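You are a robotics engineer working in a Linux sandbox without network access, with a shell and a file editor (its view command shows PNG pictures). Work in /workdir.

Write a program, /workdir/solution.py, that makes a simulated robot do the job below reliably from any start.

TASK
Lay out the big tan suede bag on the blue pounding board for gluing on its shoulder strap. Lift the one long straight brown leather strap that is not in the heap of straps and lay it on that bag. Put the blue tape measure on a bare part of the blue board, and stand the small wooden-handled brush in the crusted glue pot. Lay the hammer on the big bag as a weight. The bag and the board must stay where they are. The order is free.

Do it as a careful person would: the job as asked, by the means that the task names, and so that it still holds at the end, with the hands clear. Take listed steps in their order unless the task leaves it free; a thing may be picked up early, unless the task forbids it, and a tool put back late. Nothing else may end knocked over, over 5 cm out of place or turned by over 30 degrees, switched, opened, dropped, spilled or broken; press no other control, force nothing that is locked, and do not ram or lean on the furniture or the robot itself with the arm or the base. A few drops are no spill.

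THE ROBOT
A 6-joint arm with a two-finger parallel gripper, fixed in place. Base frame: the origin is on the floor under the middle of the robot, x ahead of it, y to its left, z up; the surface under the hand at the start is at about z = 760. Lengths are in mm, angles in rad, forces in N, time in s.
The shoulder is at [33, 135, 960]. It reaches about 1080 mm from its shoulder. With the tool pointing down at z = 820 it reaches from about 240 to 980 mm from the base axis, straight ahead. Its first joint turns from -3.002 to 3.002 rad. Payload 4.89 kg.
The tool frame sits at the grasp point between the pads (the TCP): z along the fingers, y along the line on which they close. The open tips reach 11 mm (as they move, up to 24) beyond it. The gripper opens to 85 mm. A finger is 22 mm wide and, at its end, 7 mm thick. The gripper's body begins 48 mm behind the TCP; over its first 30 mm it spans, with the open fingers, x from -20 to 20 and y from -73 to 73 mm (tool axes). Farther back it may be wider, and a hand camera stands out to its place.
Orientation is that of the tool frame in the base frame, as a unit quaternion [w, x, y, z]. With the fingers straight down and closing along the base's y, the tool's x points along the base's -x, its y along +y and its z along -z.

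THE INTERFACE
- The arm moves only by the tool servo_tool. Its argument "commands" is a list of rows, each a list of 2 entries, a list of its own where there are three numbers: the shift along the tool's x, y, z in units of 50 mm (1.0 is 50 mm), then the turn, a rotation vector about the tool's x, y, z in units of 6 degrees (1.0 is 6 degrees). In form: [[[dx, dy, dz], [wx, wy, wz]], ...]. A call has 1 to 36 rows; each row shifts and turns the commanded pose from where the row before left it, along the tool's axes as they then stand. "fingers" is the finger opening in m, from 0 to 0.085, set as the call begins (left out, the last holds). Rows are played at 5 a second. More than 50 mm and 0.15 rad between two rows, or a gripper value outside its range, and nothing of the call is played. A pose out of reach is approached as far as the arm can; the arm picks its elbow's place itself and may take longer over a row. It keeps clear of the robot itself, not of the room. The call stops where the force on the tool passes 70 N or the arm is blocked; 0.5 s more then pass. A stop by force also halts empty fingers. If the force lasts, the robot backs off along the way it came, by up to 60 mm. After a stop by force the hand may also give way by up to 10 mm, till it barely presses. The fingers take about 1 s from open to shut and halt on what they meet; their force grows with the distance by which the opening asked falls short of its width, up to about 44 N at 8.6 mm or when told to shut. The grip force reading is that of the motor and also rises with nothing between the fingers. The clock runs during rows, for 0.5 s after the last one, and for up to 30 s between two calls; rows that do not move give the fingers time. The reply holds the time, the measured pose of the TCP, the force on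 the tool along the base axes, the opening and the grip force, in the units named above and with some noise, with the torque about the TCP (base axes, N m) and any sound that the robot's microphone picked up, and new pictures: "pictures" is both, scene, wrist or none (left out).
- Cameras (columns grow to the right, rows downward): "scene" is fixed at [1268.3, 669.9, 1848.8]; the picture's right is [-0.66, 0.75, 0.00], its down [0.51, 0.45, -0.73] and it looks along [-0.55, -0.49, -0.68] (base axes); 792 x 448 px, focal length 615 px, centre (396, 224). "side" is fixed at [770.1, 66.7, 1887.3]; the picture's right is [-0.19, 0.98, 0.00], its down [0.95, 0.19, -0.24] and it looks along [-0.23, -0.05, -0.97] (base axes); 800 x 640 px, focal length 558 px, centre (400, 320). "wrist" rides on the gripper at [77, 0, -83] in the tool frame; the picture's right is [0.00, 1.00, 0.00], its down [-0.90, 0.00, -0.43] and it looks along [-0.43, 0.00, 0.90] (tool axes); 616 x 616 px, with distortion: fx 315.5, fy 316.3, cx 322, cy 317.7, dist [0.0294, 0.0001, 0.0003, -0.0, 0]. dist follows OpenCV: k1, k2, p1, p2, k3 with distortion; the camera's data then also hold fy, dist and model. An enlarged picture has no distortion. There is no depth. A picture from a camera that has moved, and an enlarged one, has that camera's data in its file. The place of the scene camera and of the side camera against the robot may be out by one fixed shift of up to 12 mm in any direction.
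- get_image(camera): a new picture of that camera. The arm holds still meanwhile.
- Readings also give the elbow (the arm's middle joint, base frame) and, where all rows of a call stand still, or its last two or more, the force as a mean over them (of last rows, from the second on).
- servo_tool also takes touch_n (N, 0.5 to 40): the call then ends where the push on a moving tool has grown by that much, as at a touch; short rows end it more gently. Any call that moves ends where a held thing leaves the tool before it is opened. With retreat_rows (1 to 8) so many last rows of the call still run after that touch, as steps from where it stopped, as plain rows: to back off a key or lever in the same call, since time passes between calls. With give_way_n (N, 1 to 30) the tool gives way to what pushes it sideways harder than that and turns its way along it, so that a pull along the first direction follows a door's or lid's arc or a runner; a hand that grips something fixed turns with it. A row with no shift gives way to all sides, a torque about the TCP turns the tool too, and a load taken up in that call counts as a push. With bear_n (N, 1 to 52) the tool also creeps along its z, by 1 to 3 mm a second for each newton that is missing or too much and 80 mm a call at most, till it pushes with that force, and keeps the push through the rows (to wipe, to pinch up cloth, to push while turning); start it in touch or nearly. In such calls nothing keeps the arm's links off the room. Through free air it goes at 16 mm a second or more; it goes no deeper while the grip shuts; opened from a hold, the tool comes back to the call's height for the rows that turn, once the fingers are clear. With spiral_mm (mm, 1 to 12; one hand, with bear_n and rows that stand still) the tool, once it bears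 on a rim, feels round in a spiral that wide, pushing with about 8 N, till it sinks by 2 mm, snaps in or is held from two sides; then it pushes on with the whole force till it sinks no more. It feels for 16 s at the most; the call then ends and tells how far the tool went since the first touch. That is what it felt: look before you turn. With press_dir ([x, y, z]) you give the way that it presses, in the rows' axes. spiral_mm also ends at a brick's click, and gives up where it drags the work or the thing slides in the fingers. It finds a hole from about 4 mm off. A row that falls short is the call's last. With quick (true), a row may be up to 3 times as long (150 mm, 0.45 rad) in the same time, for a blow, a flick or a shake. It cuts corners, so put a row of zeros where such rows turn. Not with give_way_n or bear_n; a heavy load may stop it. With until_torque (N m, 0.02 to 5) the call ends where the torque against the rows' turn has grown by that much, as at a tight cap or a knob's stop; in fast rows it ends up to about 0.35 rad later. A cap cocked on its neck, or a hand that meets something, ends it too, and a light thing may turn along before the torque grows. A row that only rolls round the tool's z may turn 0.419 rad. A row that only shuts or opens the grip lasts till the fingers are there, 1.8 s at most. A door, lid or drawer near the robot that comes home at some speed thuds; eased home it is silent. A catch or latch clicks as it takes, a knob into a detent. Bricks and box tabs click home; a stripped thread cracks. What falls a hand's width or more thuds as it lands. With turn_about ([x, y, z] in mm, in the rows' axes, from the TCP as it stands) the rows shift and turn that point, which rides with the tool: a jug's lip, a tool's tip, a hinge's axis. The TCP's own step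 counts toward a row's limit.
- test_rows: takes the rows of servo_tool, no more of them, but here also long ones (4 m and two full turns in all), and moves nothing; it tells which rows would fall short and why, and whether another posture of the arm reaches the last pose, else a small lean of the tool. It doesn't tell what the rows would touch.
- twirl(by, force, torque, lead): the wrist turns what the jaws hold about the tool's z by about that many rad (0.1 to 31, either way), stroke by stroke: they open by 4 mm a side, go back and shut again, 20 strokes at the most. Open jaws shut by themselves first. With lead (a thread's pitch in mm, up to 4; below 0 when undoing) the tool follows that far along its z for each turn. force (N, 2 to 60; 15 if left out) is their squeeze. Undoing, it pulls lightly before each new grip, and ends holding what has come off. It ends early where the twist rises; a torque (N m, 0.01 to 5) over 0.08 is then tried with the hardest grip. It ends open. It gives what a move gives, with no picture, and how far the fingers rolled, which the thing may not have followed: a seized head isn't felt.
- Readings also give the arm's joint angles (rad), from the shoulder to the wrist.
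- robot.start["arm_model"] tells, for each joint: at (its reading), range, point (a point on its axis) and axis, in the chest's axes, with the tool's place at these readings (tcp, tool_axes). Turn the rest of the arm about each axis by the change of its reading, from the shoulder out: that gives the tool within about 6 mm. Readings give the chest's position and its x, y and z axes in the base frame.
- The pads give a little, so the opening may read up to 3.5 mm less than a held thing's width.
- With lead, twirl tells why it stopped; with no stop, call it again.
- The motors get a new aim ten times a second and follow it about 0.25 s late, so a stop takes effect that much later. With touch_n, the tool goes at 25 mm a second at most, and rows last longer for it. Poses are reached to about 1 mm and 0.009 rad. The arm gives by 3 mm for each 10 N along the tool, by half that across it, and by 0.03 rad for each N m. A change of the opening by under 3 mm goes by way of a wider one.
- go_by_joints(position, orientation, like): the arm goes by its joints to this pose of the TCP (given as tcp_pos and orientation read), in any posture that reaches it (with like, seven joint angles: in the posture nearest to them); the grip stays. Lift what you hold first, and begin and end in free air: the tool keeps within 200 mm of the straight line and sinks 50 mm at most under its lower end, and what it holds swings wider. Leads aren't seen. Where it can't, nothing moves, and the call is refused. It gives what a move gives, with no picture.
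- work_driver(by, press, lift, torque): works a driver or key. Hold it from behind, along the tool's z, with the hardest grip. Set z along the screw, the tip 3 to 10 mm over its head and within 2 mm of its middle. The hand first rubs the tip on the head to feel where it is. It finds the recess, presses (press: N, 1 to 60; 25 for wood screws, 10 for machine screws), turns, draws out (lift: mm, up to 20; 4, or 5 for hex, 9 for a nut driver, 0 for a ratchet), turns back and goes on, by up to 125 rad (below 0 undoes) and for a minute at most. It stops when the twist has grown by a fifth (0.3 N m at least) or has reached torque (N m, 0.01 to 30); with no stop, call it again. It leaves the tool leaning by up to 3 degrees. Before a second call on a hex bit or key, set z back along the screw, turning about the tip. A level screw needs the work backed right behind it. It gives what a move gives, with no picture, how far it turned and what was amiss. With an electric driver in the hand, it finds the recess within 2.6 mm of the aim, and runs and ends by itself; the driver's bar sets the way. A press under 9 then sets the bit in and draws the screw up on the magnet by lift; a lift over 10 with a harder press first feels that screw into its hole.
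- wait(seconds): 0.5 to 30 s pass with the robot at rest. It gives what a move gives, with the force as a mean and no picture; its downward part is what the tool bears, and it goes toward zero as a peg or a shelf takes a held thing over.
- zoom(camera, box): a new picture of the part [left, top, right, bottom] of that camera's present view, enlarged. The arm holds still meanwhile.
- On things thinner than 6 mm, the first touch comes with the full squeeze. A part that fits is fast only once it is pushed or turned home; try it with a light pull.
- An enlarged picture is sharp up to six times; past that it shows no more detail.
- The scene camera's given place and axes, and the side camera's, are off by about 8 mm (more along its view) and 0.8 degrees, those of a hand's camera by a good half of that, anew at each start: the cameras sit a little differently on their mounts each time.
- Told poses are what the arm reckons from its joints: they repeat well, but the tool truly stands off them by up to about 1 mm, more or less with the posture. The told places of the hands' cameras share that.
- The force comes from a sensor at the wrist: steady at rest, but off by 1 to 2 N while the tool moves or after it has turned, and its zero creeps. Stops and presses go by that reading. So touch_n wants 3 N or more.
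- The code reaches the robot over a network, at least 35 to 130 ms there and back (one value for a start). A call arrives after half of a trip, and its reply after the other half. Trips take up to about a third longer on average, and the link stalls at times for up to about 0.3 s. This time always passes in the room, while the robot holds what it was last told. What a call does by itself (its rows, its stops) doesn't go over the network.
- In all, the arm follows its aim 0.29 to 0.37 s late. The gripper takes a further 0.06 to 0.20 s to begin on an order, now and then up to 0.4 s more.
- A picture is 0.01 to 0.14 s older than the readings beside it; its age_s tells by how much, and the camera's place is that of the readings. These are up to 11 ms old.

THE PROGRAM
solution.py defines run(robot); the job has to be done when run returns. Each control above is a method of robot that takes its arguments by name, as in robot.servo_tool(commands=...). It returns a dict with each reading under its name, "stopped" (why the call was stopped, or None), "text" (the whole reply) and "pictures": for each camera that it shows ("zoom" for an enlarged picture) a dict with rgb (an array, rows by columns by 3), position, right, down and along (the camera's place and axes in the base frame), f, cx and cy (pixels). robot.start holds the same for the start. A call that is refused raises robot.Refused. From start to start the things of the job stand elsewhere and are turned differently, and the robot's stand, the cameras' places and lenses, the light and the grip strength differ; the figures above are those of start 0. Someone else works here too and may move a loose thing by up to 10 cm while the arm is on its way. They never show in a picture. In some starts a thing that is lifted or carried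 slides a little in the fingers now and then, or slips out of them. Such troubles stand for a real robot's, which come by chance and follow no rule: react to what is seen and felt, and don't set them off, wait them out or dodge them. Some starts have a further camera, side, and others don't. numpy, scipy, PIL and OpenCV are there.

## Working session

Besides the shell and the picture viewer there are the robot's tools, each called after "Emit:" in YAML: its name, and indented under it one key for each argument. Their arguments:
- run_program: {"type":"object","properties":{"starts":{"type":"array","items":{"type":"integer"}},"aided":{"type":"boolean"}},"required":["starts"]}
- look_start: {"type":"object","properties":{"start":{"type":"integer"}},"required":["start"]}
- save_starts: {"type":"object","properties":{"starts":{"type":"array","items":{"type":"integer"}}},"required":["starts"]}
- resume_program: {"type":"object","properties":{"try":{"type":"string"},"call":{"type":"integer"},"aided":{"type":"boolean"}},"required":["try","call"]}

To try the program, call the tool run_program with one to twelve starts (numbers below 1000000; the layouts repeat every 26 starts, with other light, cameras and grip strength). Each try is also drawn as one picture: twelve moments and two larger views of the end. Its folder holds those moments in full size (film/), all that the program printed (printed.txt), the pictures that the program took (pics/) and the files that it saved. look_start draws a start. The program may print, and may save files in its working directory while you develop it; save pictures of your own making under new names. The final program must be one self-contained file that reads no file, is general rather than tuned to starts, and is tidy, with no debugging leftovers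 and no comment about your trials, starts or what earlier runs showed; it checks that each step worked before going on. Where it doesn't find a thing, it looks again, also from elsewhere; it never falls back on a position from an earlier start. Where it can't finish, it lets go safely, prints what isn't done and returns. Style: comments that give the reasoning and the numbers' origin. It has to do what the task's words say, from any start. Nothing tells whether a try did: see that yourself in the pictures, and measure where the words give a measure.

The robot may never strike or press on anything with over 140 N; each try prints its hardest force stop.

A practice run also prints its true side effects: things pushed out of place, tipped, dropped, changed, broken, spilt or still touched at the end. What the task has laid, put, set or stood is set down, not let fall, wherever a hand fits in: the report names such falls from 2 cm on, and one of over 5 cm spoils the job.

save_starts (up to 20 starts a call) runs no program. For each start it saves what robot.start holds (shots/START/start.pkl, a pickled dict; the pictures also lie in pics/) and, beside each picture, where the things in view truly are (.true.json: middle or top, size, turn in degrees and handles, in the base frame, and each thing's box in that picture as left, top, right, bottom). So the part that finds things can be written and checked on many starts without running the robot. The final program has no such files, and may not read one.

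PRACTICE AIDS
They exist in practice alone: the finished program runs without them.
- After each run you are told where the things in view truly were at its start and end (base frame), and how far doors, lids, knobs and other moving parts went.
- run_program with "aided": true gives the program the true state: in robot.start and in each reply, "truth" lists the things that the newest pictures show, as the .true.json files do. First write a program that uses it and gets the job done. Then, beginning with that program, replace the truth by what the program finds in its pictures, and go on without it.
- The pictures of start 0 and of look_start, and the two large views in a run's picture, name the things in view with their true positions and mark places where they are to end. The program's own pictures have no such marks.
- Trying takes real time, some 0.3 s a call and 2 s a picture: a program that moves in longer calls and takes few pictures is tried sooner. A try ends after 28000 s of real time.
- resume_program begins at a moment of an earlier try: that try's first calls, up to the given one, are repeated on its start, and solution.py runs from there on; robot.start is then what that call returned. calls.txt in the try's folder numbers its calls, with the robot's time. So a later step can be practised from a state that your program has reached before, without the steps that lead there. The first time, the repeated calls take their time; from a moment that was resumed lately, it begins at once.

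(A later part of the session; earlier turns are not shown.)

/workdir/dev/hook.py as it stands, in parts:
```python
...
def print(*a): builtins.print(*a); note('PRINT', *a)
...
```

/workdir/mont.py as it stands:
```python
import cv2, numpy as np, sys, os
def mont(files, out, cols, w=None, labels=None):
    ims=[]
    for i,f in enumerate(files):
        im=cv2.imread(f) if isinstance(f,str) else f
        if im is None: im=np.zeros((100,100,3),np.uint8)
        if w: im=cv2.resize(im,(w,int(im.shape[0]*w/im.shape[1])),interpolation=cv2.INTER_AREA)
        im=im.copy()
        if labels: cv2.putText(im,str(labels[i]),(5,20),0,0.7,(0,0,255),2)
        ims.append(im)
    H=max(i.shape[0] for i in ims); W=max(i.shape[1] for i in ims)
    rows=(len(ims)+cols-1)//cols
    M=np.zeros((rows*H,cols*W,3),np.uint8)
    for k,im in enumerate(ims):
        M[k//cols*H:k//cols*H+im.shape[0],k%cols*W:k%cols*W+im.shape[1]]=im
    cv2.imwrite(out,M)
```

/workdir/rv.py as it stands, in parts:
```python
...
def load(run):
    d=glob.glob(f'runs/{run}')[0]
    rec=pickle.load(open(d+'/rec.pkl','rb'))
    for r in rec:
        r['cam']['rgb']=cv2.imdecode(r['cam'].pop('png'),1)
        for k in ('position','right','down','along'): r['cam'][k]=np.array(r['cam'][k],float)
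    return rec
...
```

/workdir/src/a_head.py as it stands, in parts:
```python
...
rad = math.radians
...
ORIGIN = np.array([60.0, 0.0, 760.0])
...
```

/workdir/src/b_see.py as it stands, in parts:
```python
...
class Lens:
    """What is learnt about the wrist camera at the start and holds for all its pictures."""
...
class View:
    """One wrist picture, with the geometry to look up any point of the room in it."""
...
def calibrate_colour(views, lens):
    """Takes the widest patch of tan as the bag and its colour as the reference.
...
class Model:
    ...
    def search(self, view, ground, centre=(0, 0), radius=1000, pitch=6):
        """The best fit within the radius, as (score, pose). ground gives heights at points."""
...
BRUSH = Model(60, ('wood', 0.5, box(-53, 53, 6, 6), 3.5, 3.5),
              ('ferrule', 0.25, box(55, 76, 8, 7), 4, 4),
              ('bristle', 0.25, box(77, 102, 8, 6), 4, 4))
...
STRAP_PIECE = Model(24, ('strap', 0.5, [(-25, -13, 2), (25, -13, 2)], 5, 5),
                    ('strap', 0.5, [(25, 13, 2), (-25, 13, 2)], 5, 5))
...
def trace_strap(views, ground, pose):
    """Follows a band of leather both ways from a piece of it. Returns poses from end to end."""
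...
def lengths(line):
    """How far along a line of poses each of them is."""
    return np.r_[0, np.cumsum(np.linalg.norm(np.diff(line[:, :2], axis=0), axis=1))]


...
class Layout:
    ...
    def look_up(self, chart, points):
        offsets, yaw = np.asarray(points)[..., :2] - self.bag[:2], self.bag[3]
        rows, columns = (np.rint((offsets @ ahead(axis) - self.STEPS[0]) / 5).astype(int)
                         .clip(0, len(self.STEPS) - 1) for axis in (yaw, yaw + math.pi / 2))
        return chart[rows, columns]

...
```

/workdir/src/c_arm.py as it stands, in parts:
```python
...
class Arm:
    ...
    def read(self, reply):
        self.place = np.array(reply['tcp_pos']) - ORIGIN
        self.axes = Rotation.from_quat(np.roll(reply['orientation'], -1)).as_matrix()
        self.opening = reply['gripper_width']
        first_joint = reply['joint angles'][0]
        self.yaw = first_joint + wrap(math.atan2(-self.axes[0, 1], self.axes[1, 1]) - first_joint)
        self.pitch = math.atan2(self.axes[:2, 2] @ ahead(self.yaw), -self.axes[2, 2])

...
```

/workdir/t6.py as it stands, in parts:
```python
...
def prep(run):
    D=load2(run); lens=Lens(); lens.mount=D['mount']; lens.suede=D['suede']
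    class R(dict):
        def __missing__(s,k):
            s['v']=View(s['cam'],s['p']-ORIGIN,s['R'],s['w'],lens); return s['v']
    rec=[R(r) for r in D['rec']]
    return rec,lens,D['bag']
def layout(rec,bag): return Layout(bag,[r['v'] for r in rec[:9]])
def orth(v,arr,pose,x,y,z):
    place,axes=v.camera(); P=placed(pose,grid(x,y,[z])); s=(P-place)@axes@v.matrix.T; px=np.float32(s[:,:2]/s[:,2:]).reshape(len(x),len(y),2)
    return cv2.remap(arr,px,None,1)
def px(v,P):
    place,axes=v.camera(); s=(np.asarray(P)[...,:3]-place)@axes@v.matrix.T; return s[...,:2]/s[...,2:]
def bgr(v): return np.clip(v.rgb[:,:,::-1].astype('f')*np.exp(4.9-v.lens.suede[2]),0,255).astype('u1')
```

```bash
cd /workdir && cat dev/hook.py dev/inj0.py dev/inj1.py; cat lg.sh rv2.py t6.py; ls runs
```

```text
# ======================= development hook (never in the final file)
import pickle, json, builtins, time, os
_log = open('log.txt', 'w', buffering=1)
def note(*a): builtins.print(*a, file=_log)
def print(*a): builtins.print(*a); note('PRINT', *a)
TRUTH, REC, STATE = {}, [], dict(step='', n=0)
NAMES = dict(hammer="cobbler's hammer", tape='tape measure', brush='glue brush', pot='crusted glue pot', strap='long shoulder strap', bag='suede shoulder bag')
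def _short(t): return (np.round(np.array(t['centre']) - ORIGIN).tolist(), t.get('yaw'), t.get('tilt'), t.get('lies_open'))
class Proxy:
    def __init__(s, robot):
        s.r = robot; s.start = robot.start; s.Refused = robot.Refused; s.take(robot.start); s.done = set(); s.held = 0
    def take(s, r):
        for t in r.get('truth') or []: TRUTH[t['name']] = t
        return r
    def servo_tool(s, **k):
        STATE['n'] += 1; arm = STATE.get('arm')
        if arm is not None and arm.taken_from is not None and len(k['commands']) > 3 and 'touch_n' not in k:
            s.held += 1
            plan = INJECT.get(STATE['step'])
            if plan and STATE['step'] not in s.done and s.held == plan[0]:
                s.done.add(STATE['step']); n = max(1, int(len(k['commands']) * plan[1]))
                note('INJECT slip', STATE['step'])
                if n > 3: s.r.servo_tool(commands=k['commands'][:n - 3])
                s.r.servo_tool(commands=k['commands'][max(0, n - 3):n], fingers=min(0.085, (arm.opening + 25) / 1000))
                r = s.r.servo_tool(commands=[[[0, 0, 0], [0, 0, 0]]] * 4, fingers=0.0); r['stopped'] = 'the held thing left the tool'
                return r
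        elif arm is not None and arm.taken_from is None: s.held = 0
        r = s.take(s.r.servo_tool(**k))
        note(f"  {STATE['n']} rows{len(k['commands'])}", np.round(np.array(r['tcp_pos']) - ORIGIN, 1), 'F', r['ft_force'], 'Tq', r['torque'], 'w', r['gripper_width'], 't', r['clock'],
             {a: b for a, b in k.items() if a != 'commands'} or '', (r['stopped'] or '')[:90])
        return r
    def get_image(s, **k):
        STATE['n'] += 1; r = s.take(s.r.get_image(**k)); a = STATE['arm']
        c = dict(r['pictures']['wrist']); c.pop('rgb')
        c['png'] = cv2.imencode('.jpg', r['pictures']['wrist']['rgb'][:, :, ::-1], [cv2.IMWRITE_JPEG_QUALITY, 98, cv2.IMWRITE_JPEG_SAMPLING_FACTOR, cv2.IMWRITE_JPEG_SAMPLING_FACTOR_444])[1]
        import inspect
        tag = '/'.join(f.function for f in inspect.stack()[2:7][::-1] if f.function not in ('see_to', 'run', 'inner', '_run', 'look_down_on', '<module>'))
        REC.append(dict(tag=tag, n=STATE['n'], cam=c, p=a.place + ORIGIN, R=a.axes, w=a.opening, T=json.loads(json.dumps(TRUTH))))
        note('  pic', len(REC) - 1, tag, *([_short(TRUTH[NAMES[STATE['step']]])] if NAMES.get(STATE['step']) in TRUTH else []))
        return r
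def _wrap(cls, name, show):
    f = getattr(cls, name)
    def inner(self, *a, **k):
        if name in ('hammer', 'tape', 'brush', 'strap'): STATE['step'] = name; note('STEP', name)
        t = time.process_time(); out = f(self, *a, **k); show(self, a, out, time.process_time() - t); return out
    inner.__name__ = name; setattr(cls, name, inner)
def _rel(pose, t):
    y = rad(t['yaw']); d = pose[:2] - (np.array(t['centre']) - ORIGIN)[:2]
    return np.round([d @ ahead(y), d @ ahead(y + math.pi / 2), math.degrees(wrap(pose[3] - y))], 1)
_MODELS = {id(v): k for k, v in list(globals().items()) if isinstance(v, Model)}
def _search(self, a, out, t):
    n = _MODELS[id(self)]; tn = NAMES.get(n.lower().split('_')[0])
    if len(a) > 3 and out[1] is not None:
        note(f'   fit {n} r{a[3]} {out[0]:.2f}', np.round(out[1][:3], 1), round(math.degrees(out[1][3])), 'err', _rel(out[1], TRUTH[tn]) if 'yaw' in TRUTH.get(tn, {}) else '')
_wrap(Model, 'search', _search)
for _n in ('hammer', 'tape', 'brush', 'strap'): _wrap(Job, _n, lambda s, a, out, t: note('RESULT', out, f'cpu {t:.1f}'))
_wrap(Job, 'brush_grip', lambda s, a, out, t: note('   brush_grip', out))
_wrap(Job, 'bare_spot', lambda s, a, out, t: note('   bare_spot', out, s.layout.look_up(s.layout.in_bare, out)))
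_init = Arm.__init__
def _arm(self, robot): _init(self, robot); STATE['arm'] = self
Arm.__init__ = _arm
_jinit = Job.__init__
def _job(self, robot): _jinit(self, robot); STATE['job'] = self
Job.__init__ = _job
_run = run
def run(robot):
    global INJECT
    INJECT = plan_injection(robot)
    try: _run(Proxy(robot))
    finally:
        a = STATE['arm']; j = STATE['job']
        pickle.dump(dict(rec=REC, mount=a.lens.mount, suede=a.lens.suede, bag=j.layout and j.layout.bag), open('rec2.pkl', 'wb'))
def plan_injection(robot): return {}
def plan_injection(robot):
    rng = np.random.default_rng(int(abs(robot.start['tcp_pos'][2] * 10 + robot.start['tcp_pos'][0] * 1000)))
    plan = dict(hammer=(2, rng.uniform(0.3, 1)), tape=(2, rng.uniform(0.2, 1)), brush=(int(rng.integers(2, 4)), rng.uniform(0.3, 1)), strap=(int(rng.integers(1, 4)), rng.uniform(0.5, 1)))
    note('PLAN', plan); return plan
#!/bin/bash
# lg.sh run from-pattern count
cut -c1-220 runs/$1/log.txt | grep -v "rows2 \|survey" | sed 's/stopped in row//; s/the force on the tool changed by as much as was asked.*/TOUCH/; s/Tq \[[^]]*\]//; s/; the commanded.*//; s/np.float64//g; s/  */ /g' | awk -v p="$2" -v n=${3:-40} '$0~p{f=1} f&&c++<n'
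import pickle,cv2,numpy as np,glob,sys
from mont import mont
def load2(run):
    D=pickle.load(open(glob.glob(f'runs/{run}')[0]+'/rec2.pkl','rb'))
    for r in D['rec']: r['cam']['rgb']=cv2.imdecode(r['cam'].pop('png'),1)[:,:,::-1].copy()
    return D
if __name__=='__main__':
    L=[];N=[]
    for a in sys.argv[3:]:
        run,idx=a.split(':'); rec=load2('*'+run if '_' not in run else run)['rec']
        for i in idx.split(','): L.append(rec[int(i)]['cam']['rgb'][:,:,::-1].copy()); N.append(f"{run[-3:]}:{i} {rec[int(i)]['tag'][-18:]}")
    mont(L,'v/a.png',int(sys.argv[1]),int(sys.argv[2]),N)
import numpy as np; np.set_printoptions(suppress=True)
import sys,pickle,glob,time,os
exec(open('src/a_head.py').read()); exec(open('src/b_see.py').read())
from rv2 import load2
from mont import mont
def prep(run):
    D=load2(run); lens=Lens(); lens.mount=D['mount']; lens.suede=D['suede']
    class R(dict):
        def __missing__(s,k):
            s['v']=View(s['cam'],s['p']-ORIGIN,s['R'],s['w'],lens); return s['v']
    rec=[R(r) for r in D['rec']]
    return rec,lens,D['bag']
def layout(rec,bag): return Layout(bag,[r['v'] for r in rec[:9]])
def orth(v,arr,pose,x,y,z):
    place,axes=v.camera(); P=placed(pose,grid(x,y,[z])); s=(P-place)@axes@v.matrix.T; px=np.float32(s[:,:2]/s[:,2:]).reshape(len(x),len(y),2)
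    return cv2.remap(arr,px,None,1)
def px(v,P):
    place,axes=v.camera(); s=(np.asarray(P)[...,:3]-place)@axes@v.matrix.T; return s[...,:2]/s[...,2:]
def bgr(v): return np.clip(v.rgb[:,:,::-1].astype('f')*np.exp(4.9-v.lens.suede[2]),0,255).astype('u1')
003_start0
004_start3
005_start29
005_start3
005_start55
006_start3
007_start2
007_start28
007_start54
007_start80
008_start11
008_start37
008_start63
008_start89
009_start17
009_start43
009_start69
009_start95
010_start0
010_start14
010_start19
010_start20
010_start5
010_start7
011_start104
011_start105
011_start106
011_start107
011_start108
011_start109
011_start110
011_start111
011_start112
011_start113
011_start114
011_start115
012_start116
012_start117
012_start118
012_start119
012_start122
012_start123
012_start124
012_start125
012_start126
012_start127
012_start128
012_start129
013_start130
013_start137
014_start131
014_start132
014_start133
014_start134
014_start135
014_start136
014_start138
014_start139
015_start132
016_start132
017_start132
018_start132
019_start9
```

View /workdir/start0/pics/000_side.png

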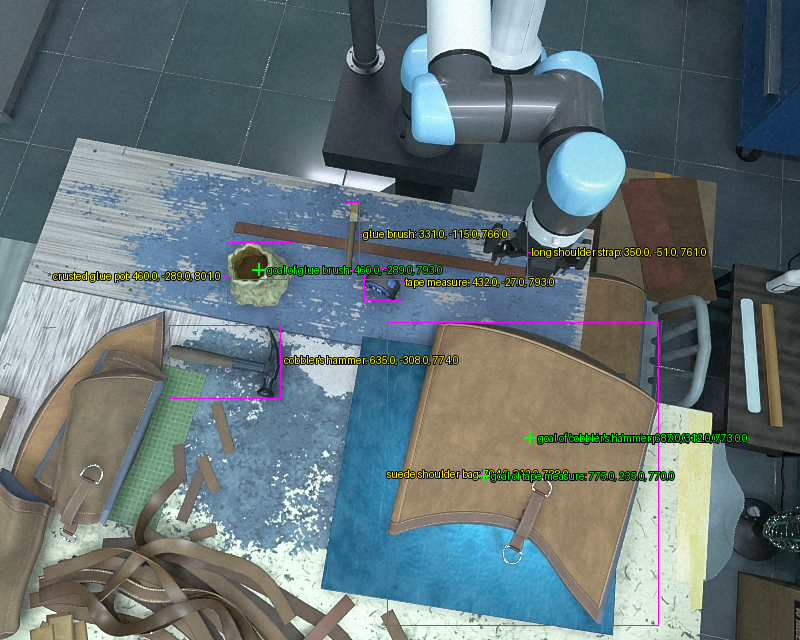

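```bash
cd /workdir && cat rv.py; sed -n 1,40p t5.py; ls runs/011_start104 runs/012_start116 runs/010_start5; python - <<'P'
import json,glob,numpy as np
for s in range(26):
    T={}
    for f in glob.glob(f'shots/{s}/pics/*.true.json')+glob.glob(f'shots/{s}/*.true.json'):
        d=json.load(open(f)); d=d if isinstance(d,list) else d.get('things',d)
        for t in d: T[t['name']]=t
    b=T.get('glue brush'); st=T.get('long shoulder strap')
    print(s, b and (b['centre'],b.get('yaw'),b.get('tilt')), st and (st['centre'],st.get('yaw'),st.get('size')))
P
```

```text
import pickle,cv2,numpy as np,glob,sys
from mont import mont
def load(run):
    d=glob.glob(f'runs/{run}')[0]
    rec=pickle.load(open(d+'/rec.pkl','rb'))
    for r in rec:
        r['cam']['rgb']=cv2.imdecode(r['cam'].pop('png'),1)
        for k in ('position','right','down','along'): r['cam'][k]=np.array(r['cam'][k],float)
    return rec
if __name__=='__main__':
    rec=load(sys.argv[1]); tags=sys.argv[2].split(',')
    sel=[r for r in rec if any(r['tag'].startswith(t) for t in tags)]
    mont([r['cam']['rgb'][:,:,::-1].copy() for r in sel],'v/a.png',int(sys.argv[3]),int(sys.argv[4]),[r['tag'] for r in sel])
from t2 import *
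for run in RUNS[6:]:
    rec,sv,lens,spot=prep(run); T=rec[-1]['T']; o=run[-3:]
    for k in ('hammer','pot'):
        m,n=NAMES[k]; off=np.array([(-120,0,0)]) if k=='hammer' else np.zeros((1,3)); ref=(-71,16) if k=='hammer' else (0,0)
        f=lambda p:rel(np.r_[placed(p,off)[0][:2],p[2]],T[n])-(*ref,0)
        F=[m.search(v) for v in sv]; F=[(s,f(p)) for s,p in F if p is not None]
        good=[s for s,e in F if np.hypot(*e[:2])<40]; bad=[s for s,e in F if np.hypot(*e[:2])>=40]
        o+=f' {k} g{max(good+[0]):.2f} b{max(bad+[0]):.2f}'
        for r in rec:
            if r['tag'].startswith(k):
                s,p=m.search(r['v'],np.array(T[n]['centre'])-ORIGIN,200,4); o+=f' |{s:.2f} {f(p).round(1)[:3 if k=="hammer" else 2]}' if p is not None else ' | none'
    t0=time.time(); F=sorted([STRAP_PIECE.search(v,pitch=12) for v in sv],key=lambda x:-x[0]); c=np.array(T['long shoulder strap']['own_corners'])-ORIGIN; A=(c[0]+c[3])/2; E=(c[1]+c[2])/2
    o+=' strap'
    for s,p in F[:3]:
        l=trace_strap(sv,p); ends=[l[0],l[-1]]; o+=f' {s:.2f} n{len(l)} {min(distance(A,e) for e in ends):.0f},{min(distance(E,e) for e in ends):.0f}'
    print(' '.join(o.split()),round(time.time()-t0,1),flush=True)
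runs/010_start5:
calls.txt
film
film.png
log.txt
pics
printed.txt
rec.pkl
solution.py

runs/011_start104:
calls.txt
film
film.png
log.txt
pics
printed.txt
rec.pkl
solution.py

runs/012_start116:
calls.txt
film
film.png
log.txt
pics
printed.txt
rec.pkl
solution.py
0 ([331.0, -115.0, 766.0], -173.0, 6) ([350.0, -51.0, 761.0], None, None)
1 ([527.0, -167.0, 763.0], 124.0, 0) ([400.0, -51.0, 761.0], None, None)
2 ([510.0, -113.0, 763.0], -90.0, 0) ([400.0, -51.0, 761.0], None, None)
3 ([310.0, -195.0, 763.0], -101.0, 0) ([400.0, -51.0, 761.0], None, None)
4 ([354.0, -182.0, 763.0], 90.0, 0) ([400.0, -151.0, 761.0], None, None)
5 ([338.0, 10.0, 763.0], 143.0, 0) ([400.0, 149.0, 762.0], None, None)
6 ([363.0, -133.0, 763.0], 138.0, 0) ([400.0, -1.0, 762.0], None, None)
7 ([492.0, 167.0, 767.0], -160.0, 39) ([390.0, 176.0, 763.0], None, None)
8 ([466.0, -76.0, 763.0], 27.0, 0) ([350.0, 49.0, 761.0], None, None)
9 ([280.0, -154.0, 763.0], -66.0, 0) ([350.0, -1.0, 761.0], None, None)
10 ([533.0, -15.0, 763.0], 164.0, 0) ([400.0, 48.0, 761.0], None, None)
11 ([503.0, -164.0, 763.0], 93.0, 0) ([400.0, -51.0, 761.0], None, None)
12 ([416.0, -197.0, 763.0], -130.0, 0) ([351.0, -101.0, 762.0], None, None)
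13 ([478.0, -153.0, 763.0], 42.0, 0) ([401.0, -51.0, 762.0], None, None)
14 ([519.0, 189.0, 763.0], 42.0, 0) ([248.0, 318.0, 761.0], None, None)
15 ([302.0, -139.0, 763.0], 117.0, 0) ([400.0, -51.0, 761.0], None, None)
16 ([460.0, -163.0, 763.0], -90.0, 0) ([350.0, -101.0, 761.0], None, None)
17 ([510.0, -63.0, 763.0], -90.0, 0) ([400.0, -1.0, 761.0], None, None)
18 ([432.0, -191.0, 765.0], 53.0, 2) ([400.0, -151.0, 761.0], None, None)
19 ([290.0, -231.0, 763.0], 84.0, 0) ([400.0, -251.0, 761.0], None, None)
20 ([470.0, -146.0, 763.0], 78.0, 0) ([401.0, -48.0, 761.0], None, None)
21 ([308.0, -203.0, 763.0], -72.0, 0) ([400.0, -51.0, 761.0], None, None)
22 ([361.0, -291.0, 764.0], 170.0, 1) ([401.0, -251.0, 764.0], None, None)
23 ([481.0, -191.0, 763.0], 96.0, 0) ([400.0, -51.0, 761.0], None, None)
24 ([441.0, -107.0, 765.0], 113.0, 11) ([401.0, -2.0, 763.0], None, None)
25 ([420.0, -116.0, 764.0], -173.0, 1) ([351.0, -51.0, 761.0], None, None)
```

```bash
cd /workdir && cat t2.py | head -40; python - <<'P'
from rv import load
rec=load('011_start110'); print([r['tag'] for r in rec]); print(rec[0].keys()); print(rec[-1]['T']['glue brush']); print(rec[-1]['T']['long shoulder strap'])
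P
ls shots/6 shots/6/*; ls pics | head
```

```text
import numpy as np; np.set_printoptions(suppress=True)
import sys,pickle,glob,time,os
exec(open('src/a_head.py').read()); exec(open('src/b_see.py').read())
from rv import load
from mont import mont
RUNS=sorted(x[5:] for x in glob.glob('runs/01[012]_*'))
CAL=pickle.load(open('cal.pkl','rb')) if os.path.exists('cal.pkl') else {}
def prep(run):
    rec=load(run); lens=Lens()
    for r in rec: r['v']=View(r['cam'],r['p']-ORIGIN,r['R'],r['w'],lens)
    sv=[r['v'] for r in rec if r['tag']=='survey']
    if run not in CAL:
        calibrate_mount(sv,lens); CAL[run]=lens.mount; pickle.dump(CAL,open('cal.pkl','wb'))
    lens.mount=CAL[run]; spot=calibrate_colour(sv,lens)
    return rec,sv,lens,spot
def rel(pose,t,yaw=None):
    y=rad(t['yaw']) if yaw is None else yaw; d=pose[:2]-(np.array(t['centre'])-ORIGIN)[:2]
    return np.array([d@ahead(y),d@ahead(y+math.pi/2),math.degrees(wrap(pose[2]-y))])
def draw(v,model,pose,crop=150):
    im=np.clip(v.rgb[:,:,::-1].astype('f')*np.exp(4.9-v.lens.suede[2]),0,255).astype('u1'); im=cv2.resize(im,None,fx=2,fy=2); place,axes=v.camera()
    def px(P): s=(P-place)@axes@v.matrix.T; return 2*s[:,:2]/s[:,2:]+0.5
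    for s,p in [(1,q[2]) for q in model.patches]+[(-1,q[3]) for q in model.patches]:
        for q in px(placed(pose,p)): cv2.circle(im,(int(q[0]),int(q[1])),1,(0,255,0) if s>0 else (0,0,255),-1)
    c=px(placed(pose,[(0,0,model.z)]))[0]
    return cv2.getRectSubPix(im,(2*crop,2*crop),(float(c[0]),float(c[1])))
NAMES={'hammer':(HAMMER,"cobbler's hammer"),'tape':(TAPE_ON_EDGE,'tape measure'),'brush':(BRUSH,'glue brush'),'pot':(POT,'crusted glue pot')}
if __name__=='__main__':
    L=[]
    for run in RUNS[6::int(sys.argv[1])]:
        rec,sv,lens,spot=prep(run); T=rec[-1]['T']; print(run,lens.suede.round(2),(spot+ORIGIN-T['suede shoulder bag']['centre']).round())
        r=[r for r in rec if r['tag']=='bag'][0]; t0=time.time(); s,p=BAG.search(r['v'],spot,200,15)
        print('  bag',round(s,2),rel(p,T['suede shoulder bag'],rad(T['pounding board']['yaw']+87)).round(1),round(time.time()-t0,1))
        if len(L)<8: L.append(cv2.resize(draw(r['v'],BAG,p,400),(480,480)))
        for k,(m,n) in NAMES.items():
            t0=time.time(); F=[m.search(v) for v in sv]; F=[(s,rel(p,T[n])) for s,p in F if p is not None]; dt=time.time()-t0
            o=''
            for r in rec:
                if r['tag'].startswith(k):
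                    s,p=m.search(r['v'],np.array(T[n]['centre'])-ORIGIN,200,4); o+=f' | {s:.2f} {rel(p,T[n]).round(1)}' if p is not None else ' | none'
                    if r['tag']==k:
['survey', 'survey', 'survey', 'survey', 'survey', 'survey', 'survey', 'survey', 'bag', 'hammer', 'hammer low', 'pot', 'brush', 'brush low', 'tape', 'tape low', 'strap']
dict_keys(['tag', 'cam', 'p', 'R', 'w', 'T'])
{'name': 'glue brush', 'centre': [363.0, -133.0, 763.0], 'size': [156.0, 17.0, 7.0], 'yaw': 138.0, 'tilt': 0, 'foot_top_z': [760.0, 767.0]}
{'name': 'long shoulder strap', 'centre': [400.0, -1.0, 762.0], 'corners': [[420.0, -320.0, 761.0], [405.0, 319.0, 761.0], [379.0, 318.0, 761.0], [394.0, -320.0, 761.0]], 'top_z': 769.0, 'own_corners': [[379.0, 318.0, 761.0], [394.0, -320.0, 761.0], [420.0, -320.0, 761.0], [405.0, 319.0, 761.0]], 'lies_open': 1.0}
shots/6/start.pkl

shots/6:
pics
start.pkl

shots/6/pics:
000_scene.json
000_scene.png
000_scene.true.json
000_side.json
000_side.png
000_side.true.json
000_wrist.json
000_wrist.png
000_wrist.true.json
```

```bash
cd /workdir && cat > t7.py <<'P'
from t6 import *
from rv import load
CAL=pickle.load(open('cal.pkl','rb'))
def prep_old(run):
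    rec=load(run); lens=Lens()
    class R(dict):
        def __missing__(s,k):
            s['v']=View(s['cam'],s['p']-ORIGIN,s['R'],s['w'],lens); return s['v']
    rec=[R(r) for r in rec]
    sv=[r['v'] for r in rec if r['tag']=='survey']
    lens.mount=CAL[run]; calibrate_colour(sv,lens)
    return rec,sv,lens
OLD=sorted(x[5:] for x in glob.glob('runs/01[12]_*'))
if __name__=='__main__':
    L=[];N=[]
    for run in OLD:
        if int(run[-3:])%26 not in (0,4,5,6,7,12,13,16,18,19,22,24,25,20): continue
        rec,sv,lens=prep_old(run); r=[r for r in rec if r['tag']=='brush'][0]; v=r['v']
        s,p=BRUSH.search(v,level_bench,np.array(r['T']['glue brush']['centre'])-ORIGIN,100,4)
        im=orth(v,bgr(v),p,np.arange(-80,130,.5),np.arange(-50,50,.5),5)
        L.append(im); N.append(f'{int(run[-3:])%26} {s:.2f}')
    W=np.hstack([cv2.putText(i.copy(),n,(3,15),0,.5,(0,255,255),1) for i,n in zip(L,N)]); h=len(L)//2+len(L)%2
    W=np.pad(W,((0,0),(0,2*h*200-W.shape[1]),(0,0)))
    cv2.imwrite('v/a.png',np.vstack([W[:,:h*200],W[:,h*200:]]))
P
python t7.py
```

```text
(no output)
```

View /workdir/v/a.png

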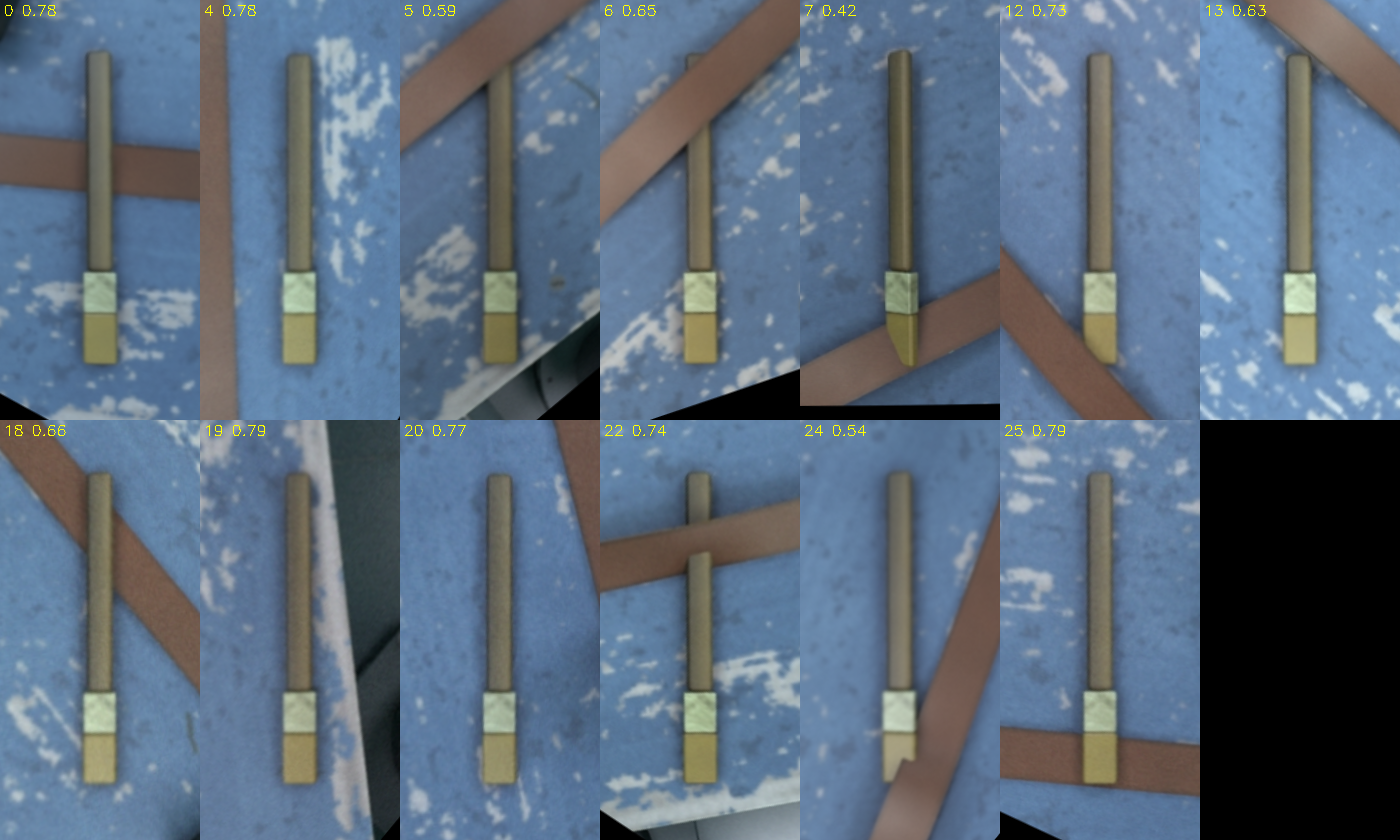

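```bash
cd /workdir && cat > t8.py <<'P'
from t6 import *
exec(open('src/c_arm.py').read()); exec(open('src/d_job.py').read())
L=[];N=[]
for run in ['013_start130','013_start137']:
    rec,lens,bag=prep(run); lay=layout(rec,bag); v=rec[-1]['v']; print(rec[-1]['tag'])
    s,p=STRAP_PIECE.search(v,lay.ground,bag,300,12); line=trace_strap([v],lay.ground,p)
    print(s,lengths(line)[-1],(lay.look_up(lay.in_bag,line)>0).mean())
    im=bgr(v)
    for q in px(v,line): cv2.circle(im,(int(q[0]),int(q[1])),2,(0,255,0),-1)
    L.append(im);N.append(run)
rec,lens,bag=prep('014_start135')
for i in (38,39,49):
    v=rec[i]['v']; t=rec[i]['T']['tape measure']; print(t); c=np.array(t['centre'])-ORIGIN
    L.append(orth(v,bgr(v),(c[0],c[1],c[2]+16,rad(t['yaw'])),np.arange(-60,60,.25),np.arange(-60,60,.25),0)); N.append(str(i))
mont(L,'v/a.png',3,560,N)
P
python t8.py
```

```text
strap/look_over_bag
0.7144669884021188 639.7750509764888 0.8387096774193549
strap/look_over_bag
0.7393462338893502 629.0502873447605 0.8387096774193549
{'name': 'tape measure', 'centre': [551.0, 207.0, 776.0], 'size': [72.0, 32.0, 67.0], 'yaw': -176.0, 'tilt': 90, 'foot_top_z': [760.0, 792.0]}
{'name': 'tape measure', 'centre': [551.0, 207.0, 776.0], 'size': [72.0, 32.0, 67.0], 'yaw': -176.0, 'tilt': 90, 'foot_top_z': [760.0, 792.0]}
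{'name': 'tape measure', 'centre': [551.0, 207.0, 776.0], 'size': [72.0, 32.0, 67.0], 'yaw': -176.0, 'tilt': 90, 'foot_top_z': [760.0, 792.0]}
```

View /workdir/v/a.png

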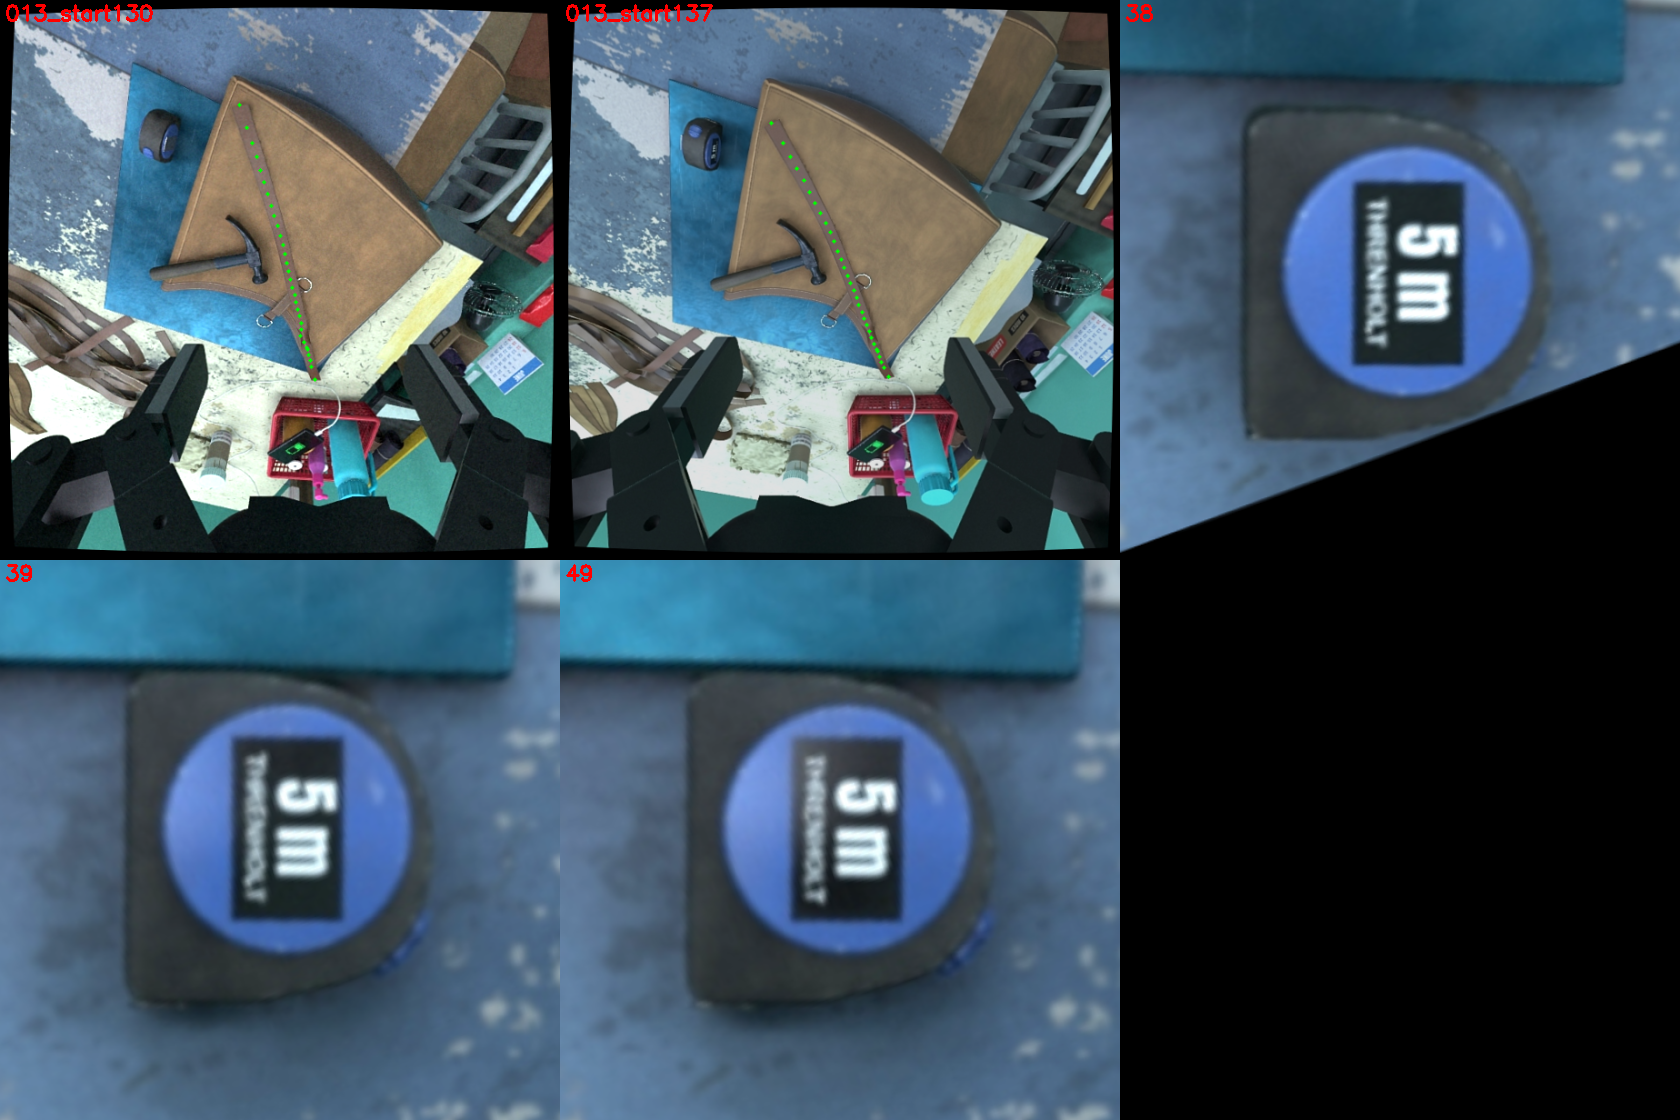

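```bash
cd /workdir && grep -n -i "left the tool\|slipp" -B2 -A3 runs/013_start130/log.txt | cut -c1-260; ./lg.sh 013_start137 "STEP brush" 90
```

```text
41-  37 rows1 [ 594.3 -243.    25. ] F [-0.6, 0.3, -1.1] Tq [-0.03, -0.05, -0.04] w 42.0 t 54.3  
42-  38 rows3 [ 594.2 -243.1   25.2] F [0.3, -0.5, -0.5] Tq [0.03, 0.02, 0.03] w 18.8 t 56.2 {'fingers': 0.0} 
43:  39 rows6 [ 594.6 -243.2  135.4] F [0.3, 0.7, -0.5] Tq [-0.11, 0.05, -0.02] w 0.0 t 58.3  stopped in row 6: the held thing left the tool; the commanded pose is now the measured one
44:PRINT hammer: it slipped out of the fingers
45-  40 rows3 [ 594.7 -243.2  135.3] F [-0.2, 0.2, -0.2] Tq [-0.03, -0.01, -0.02] w 16.0 t 60.0 {'fingers': 0.016} 
46-  41 rows3 [ 594.5 -242.9  219.4] F [0.2, -0.3, -0.3] Tq [0.06, 0.04, -0.02] w 16.0 t 61.2  
47-  42 rows1 [ 594.8 -243.3  220.6] F [0.5, -0.2, -0.5] Tq [0.01, 0.09, -0.02] w 16.0 t 62.1  
--
93-  76 rows6 [373.9 -26.5 140.1] F [0.9, 1.0, -2.7] Tq [-0.13, 0.13, -0.01] w 34.0 t 122.2  
94-  77 rows12 [562.   25.4 139.2] F [3.1, 0.4, 0.4] Tq [-0.08, 0.42, -0.03] w 0.0 t 125.3  
95:PRINT tape: it slipped out of the fingers
96-  78 rows3 [561.7  25.5 139.3] F [2.8, 0.7, 0.3] Tq [-0.08, 0.37, -0.03] w 16.0 t 127.0 {'fingers': 0.016} 
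97-  79 rows3 [561.1  25.8 220.2] F [2.8, 0.6, 0.4] Tq [-0.1, 0.36, -0.02] w 16.0 t 128.3  
98-  80 rows1 [562.7  25.8 220.4] F [2.8, 0.2, 0.4] Tq [-0.03, 0.38, -0.05] w 16.0 t 129.2  
STEP brush
 67 rows15 [ 681.3 -136.7 219.9] F [1.8, 0.9, -2.8] w 85.1 t 117.4 {'fingers': 0.085} 
 pic 15 brush/find ([432.0, 167.0, 7.0], -160.0, 39, None)
 fit POT r160 0.72 [ 623. -121.5 0. ] 4 err [-2. -0.4 27.9]
 70 rows10 [512.4 195.3 221.7] F [0.9, 0.5, -0.4] w 85.1 t 122.3 {'fingers': 0.085} 
 pic 16 brush/find ([432.0, 167.0, 7.0], -160.0, 39, None)
 fit BRUSH r160 0.53 [453. 174.5 0. ] 200 err [-22.3 0.1 -0.4]
 brush_grip ((1.0), (-40.0), np.False_)
 73 rows23 [452.3 174. 219.4] F [4.0, 4.0, -8.9] w 30.4 t 130.4 {'fingers': 0.03} 
 74 rows3 [451.9 174. 120. ] F [3.8, 3.6, -9.2] w 30.4 t 131.7 
 pic 17 brush/approach ([432.0, 167.0, 7.0], -160.0, 39, None)
 fit BRUSH r30 0.45 [449.5 175. 0. ] 200 err [-19.2 -1.5 -0.3]
 77 rows1 [451.9 173.9 120.2] F [3.4, 3.2, -9.7] w 30.4 t 134.0 
 78 rows21 [451.6 174.3 23.3] F [-0.4, -0.5, 1.5] w 30.4 t 139.0 {'touch_n': 4} 21: TOUCH
 79 rows1 [451.4 174.3 24.4] F [0.3, -0.7, 0.6] w 30.4 t 139.9 
 80 rows3 [451.4 174.3 24.3] F [0.2, 0.0, 0.0] w 14.4 t 141.6 {'fingers': 0.0} 
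 81 rows3 [451.6 174.6 36.5] F [0.2, 0.2, -0.4] w 14.4 t 142.9 
 82 rows5 [489.2 187.9 36.4] F [-0.3, -0.1, -0.1] w 14.4 t 145.2 {'touch_n': 6} 
 83 rows8 [488.6 188.2 219.6] F [0.7, 0.1, -0.1] w 14.4 t 147.5 
 84 rows13 [ 618.1 -184.2 219.4] F [-1.1, -0.9, 2.1] w 14.4 t 151.0 
 pic 18 brush ([617.0, -204.0, 202.0], -94.0, 39, None)
 fit POT r160 0.69 [ 623.5 -120.5 0. ] 3 err [-2. 0.8 27. ]
 87 rows13 [ 623.9 -130.4 228. ] F [-1.5, -5.2, 5.1] w 14.4 t 155.8 
 88 rows1 [ 622. -129.2 201.9] F [-1.7, -4.7, 5.0] w 14.4 t 156.7 
 90 rows17 [ 622.2 -129.7 130.4] F [0.2, 0.1, -0.8] w 6.7 t 161.7 {'touch_n': 3} 17: TOUCH
 91 rows1 [ 622.1 -129.7 132.8] F [0.1, 0.6, -0.5] w 6.7 t 162.7 
 92 rows8 [624.3 -98.9 132.9] F [-0.3, -1.5, -0.3] w 6.7 t 165.0 
 93 rows1 [623.7 -99. 130.5] F [0.2, -1.0, -0.6] w 6.7 t 165.9 
 94 rows3 [623.7 -99. 130.5] F [0.0, -0.6, -0.7] w 18.9 t 167.6 {'fingers': 0.018699999999999998} 
 95 rows4 [ 620. -152.8 136.3] F [-0.3, 0.8, -1.0] w 18.9 t 169.1 
 96 rows13 [ 617.3 -210.8 300. ] F [0.8, 3.7, -3.0] w 18.9 t 172.6 
RESULT False cpu 3.3
STEP brush
 97 rows11 [ 684.8 -132.3 219.1] F [-0.5, 2.1, 1.4] w 85.1 t 175.5 {'fingers': 0.085} 
 pic 19 brush/find ([623.0, -87.0, 108.0], -91.0, 90, None)
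 fit POT r160 0.65 [ 623.5 -117. 0. ] 4 err [-1.8 0.3 28.9]
RESULT True cpu 0.2
STEP strap
 100 rows20 [216.1 280.5 220.8] F [-2.8, -1.3, 8.5] w 45.1 t 183.0 {'fingers': 0.045} 
 pic 20 strap/approach ([332.0, 181.0, 1.0], None, None, 1.0)
 104 rows1 [231.2 277.3 169.7] F [-3.4, -0.6, 8.3] w 45.1 t 186.4 
 105 rows31 [231.4 277.3 21.7] F [0.6, -0.3, 1.9] w 45.1 t 193.5 {'touch_n': 4} 31: TOUCH
 106 rows1 [231.3 277.4 23.7] F [1.2, 0.8, -0.2] w 45.1 t 194.4 
 107 rows3 [231.6 277.6 25.1] F [0.5, 1.1, 2.8] w 16.3 t 196.9 {'fingers': 0.016} 
 108 rows3 [231.2 277.5 24.9] F [0.3, 1.0, 2.8] w 4.8 t 203.0 {'fingers': 0.0} 
 109 rows20 [344.5 174.9 584.3] F [0.2, -0.3, -0.9] w 4.8 t 207.8 
 110 rows15 [316.8 466.5 584.2] F [1.5, 1.6, -2.5] w 4.8 t 211.5 
 111 rows6 [316.9 466.2 584.2] F [1.3, 2.6, -2.6] w 4.8 t 213.4 
 112 rows4 [319.3 476.1 525.7] F [1.3, 1.6, -1.4] w 4.8 t 214.9 
 113 rows9 [333.9 579.8 404.8] F [2.4, 1.1, -2.5] w 4.8 t 217.5 
 114 rows15 [358.7 732.2 199.5] F [1.7, 1.2, -2.4] w 4.8 t 221.2 
 115 rows9 [374.6 851.6 119.6] F [1.9, 1.3, -1.9] w 4.8 t 223.7 
 116 rows3 [379.1 879.5 75.2] F [1.0, 1.9, -1.9] w 4.8 t 225.0 
 117 rows11 [379.2 880.6 41.3] F [0.6, -0.2, 1.8] w 4.8 t 227.6 {'touch_n': 3} 10: TOUCH
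 118 rows3 [379.6 880.4 41.3] F [2.1, 0.6, 0.5] w 46.7 t 229.5 {'fingers': 0.046799999999999994} 
 119 rows3 [370.4 822.5 140.5] F [0.1, 0.1, 0.1] w 46.7 t 230.8 
RESULT False cpu 1.5
STEP strap
 120 rows5 [355.5 788. 221.3] F [-0.4, -0.5, 0.0] w 46.7 t 232.6 
 121 rows8 [270.3 564.2 470.2] F [0.3, 0.6, -1.1] w 84.8 t 235.0 {'fingers': 0.085} 
 pic 21 strap/look_over_bag ([366.0, 755.0, 27.0], None, None, 1.0)
RESULT True cpu 0.1
PRINT All done.
```

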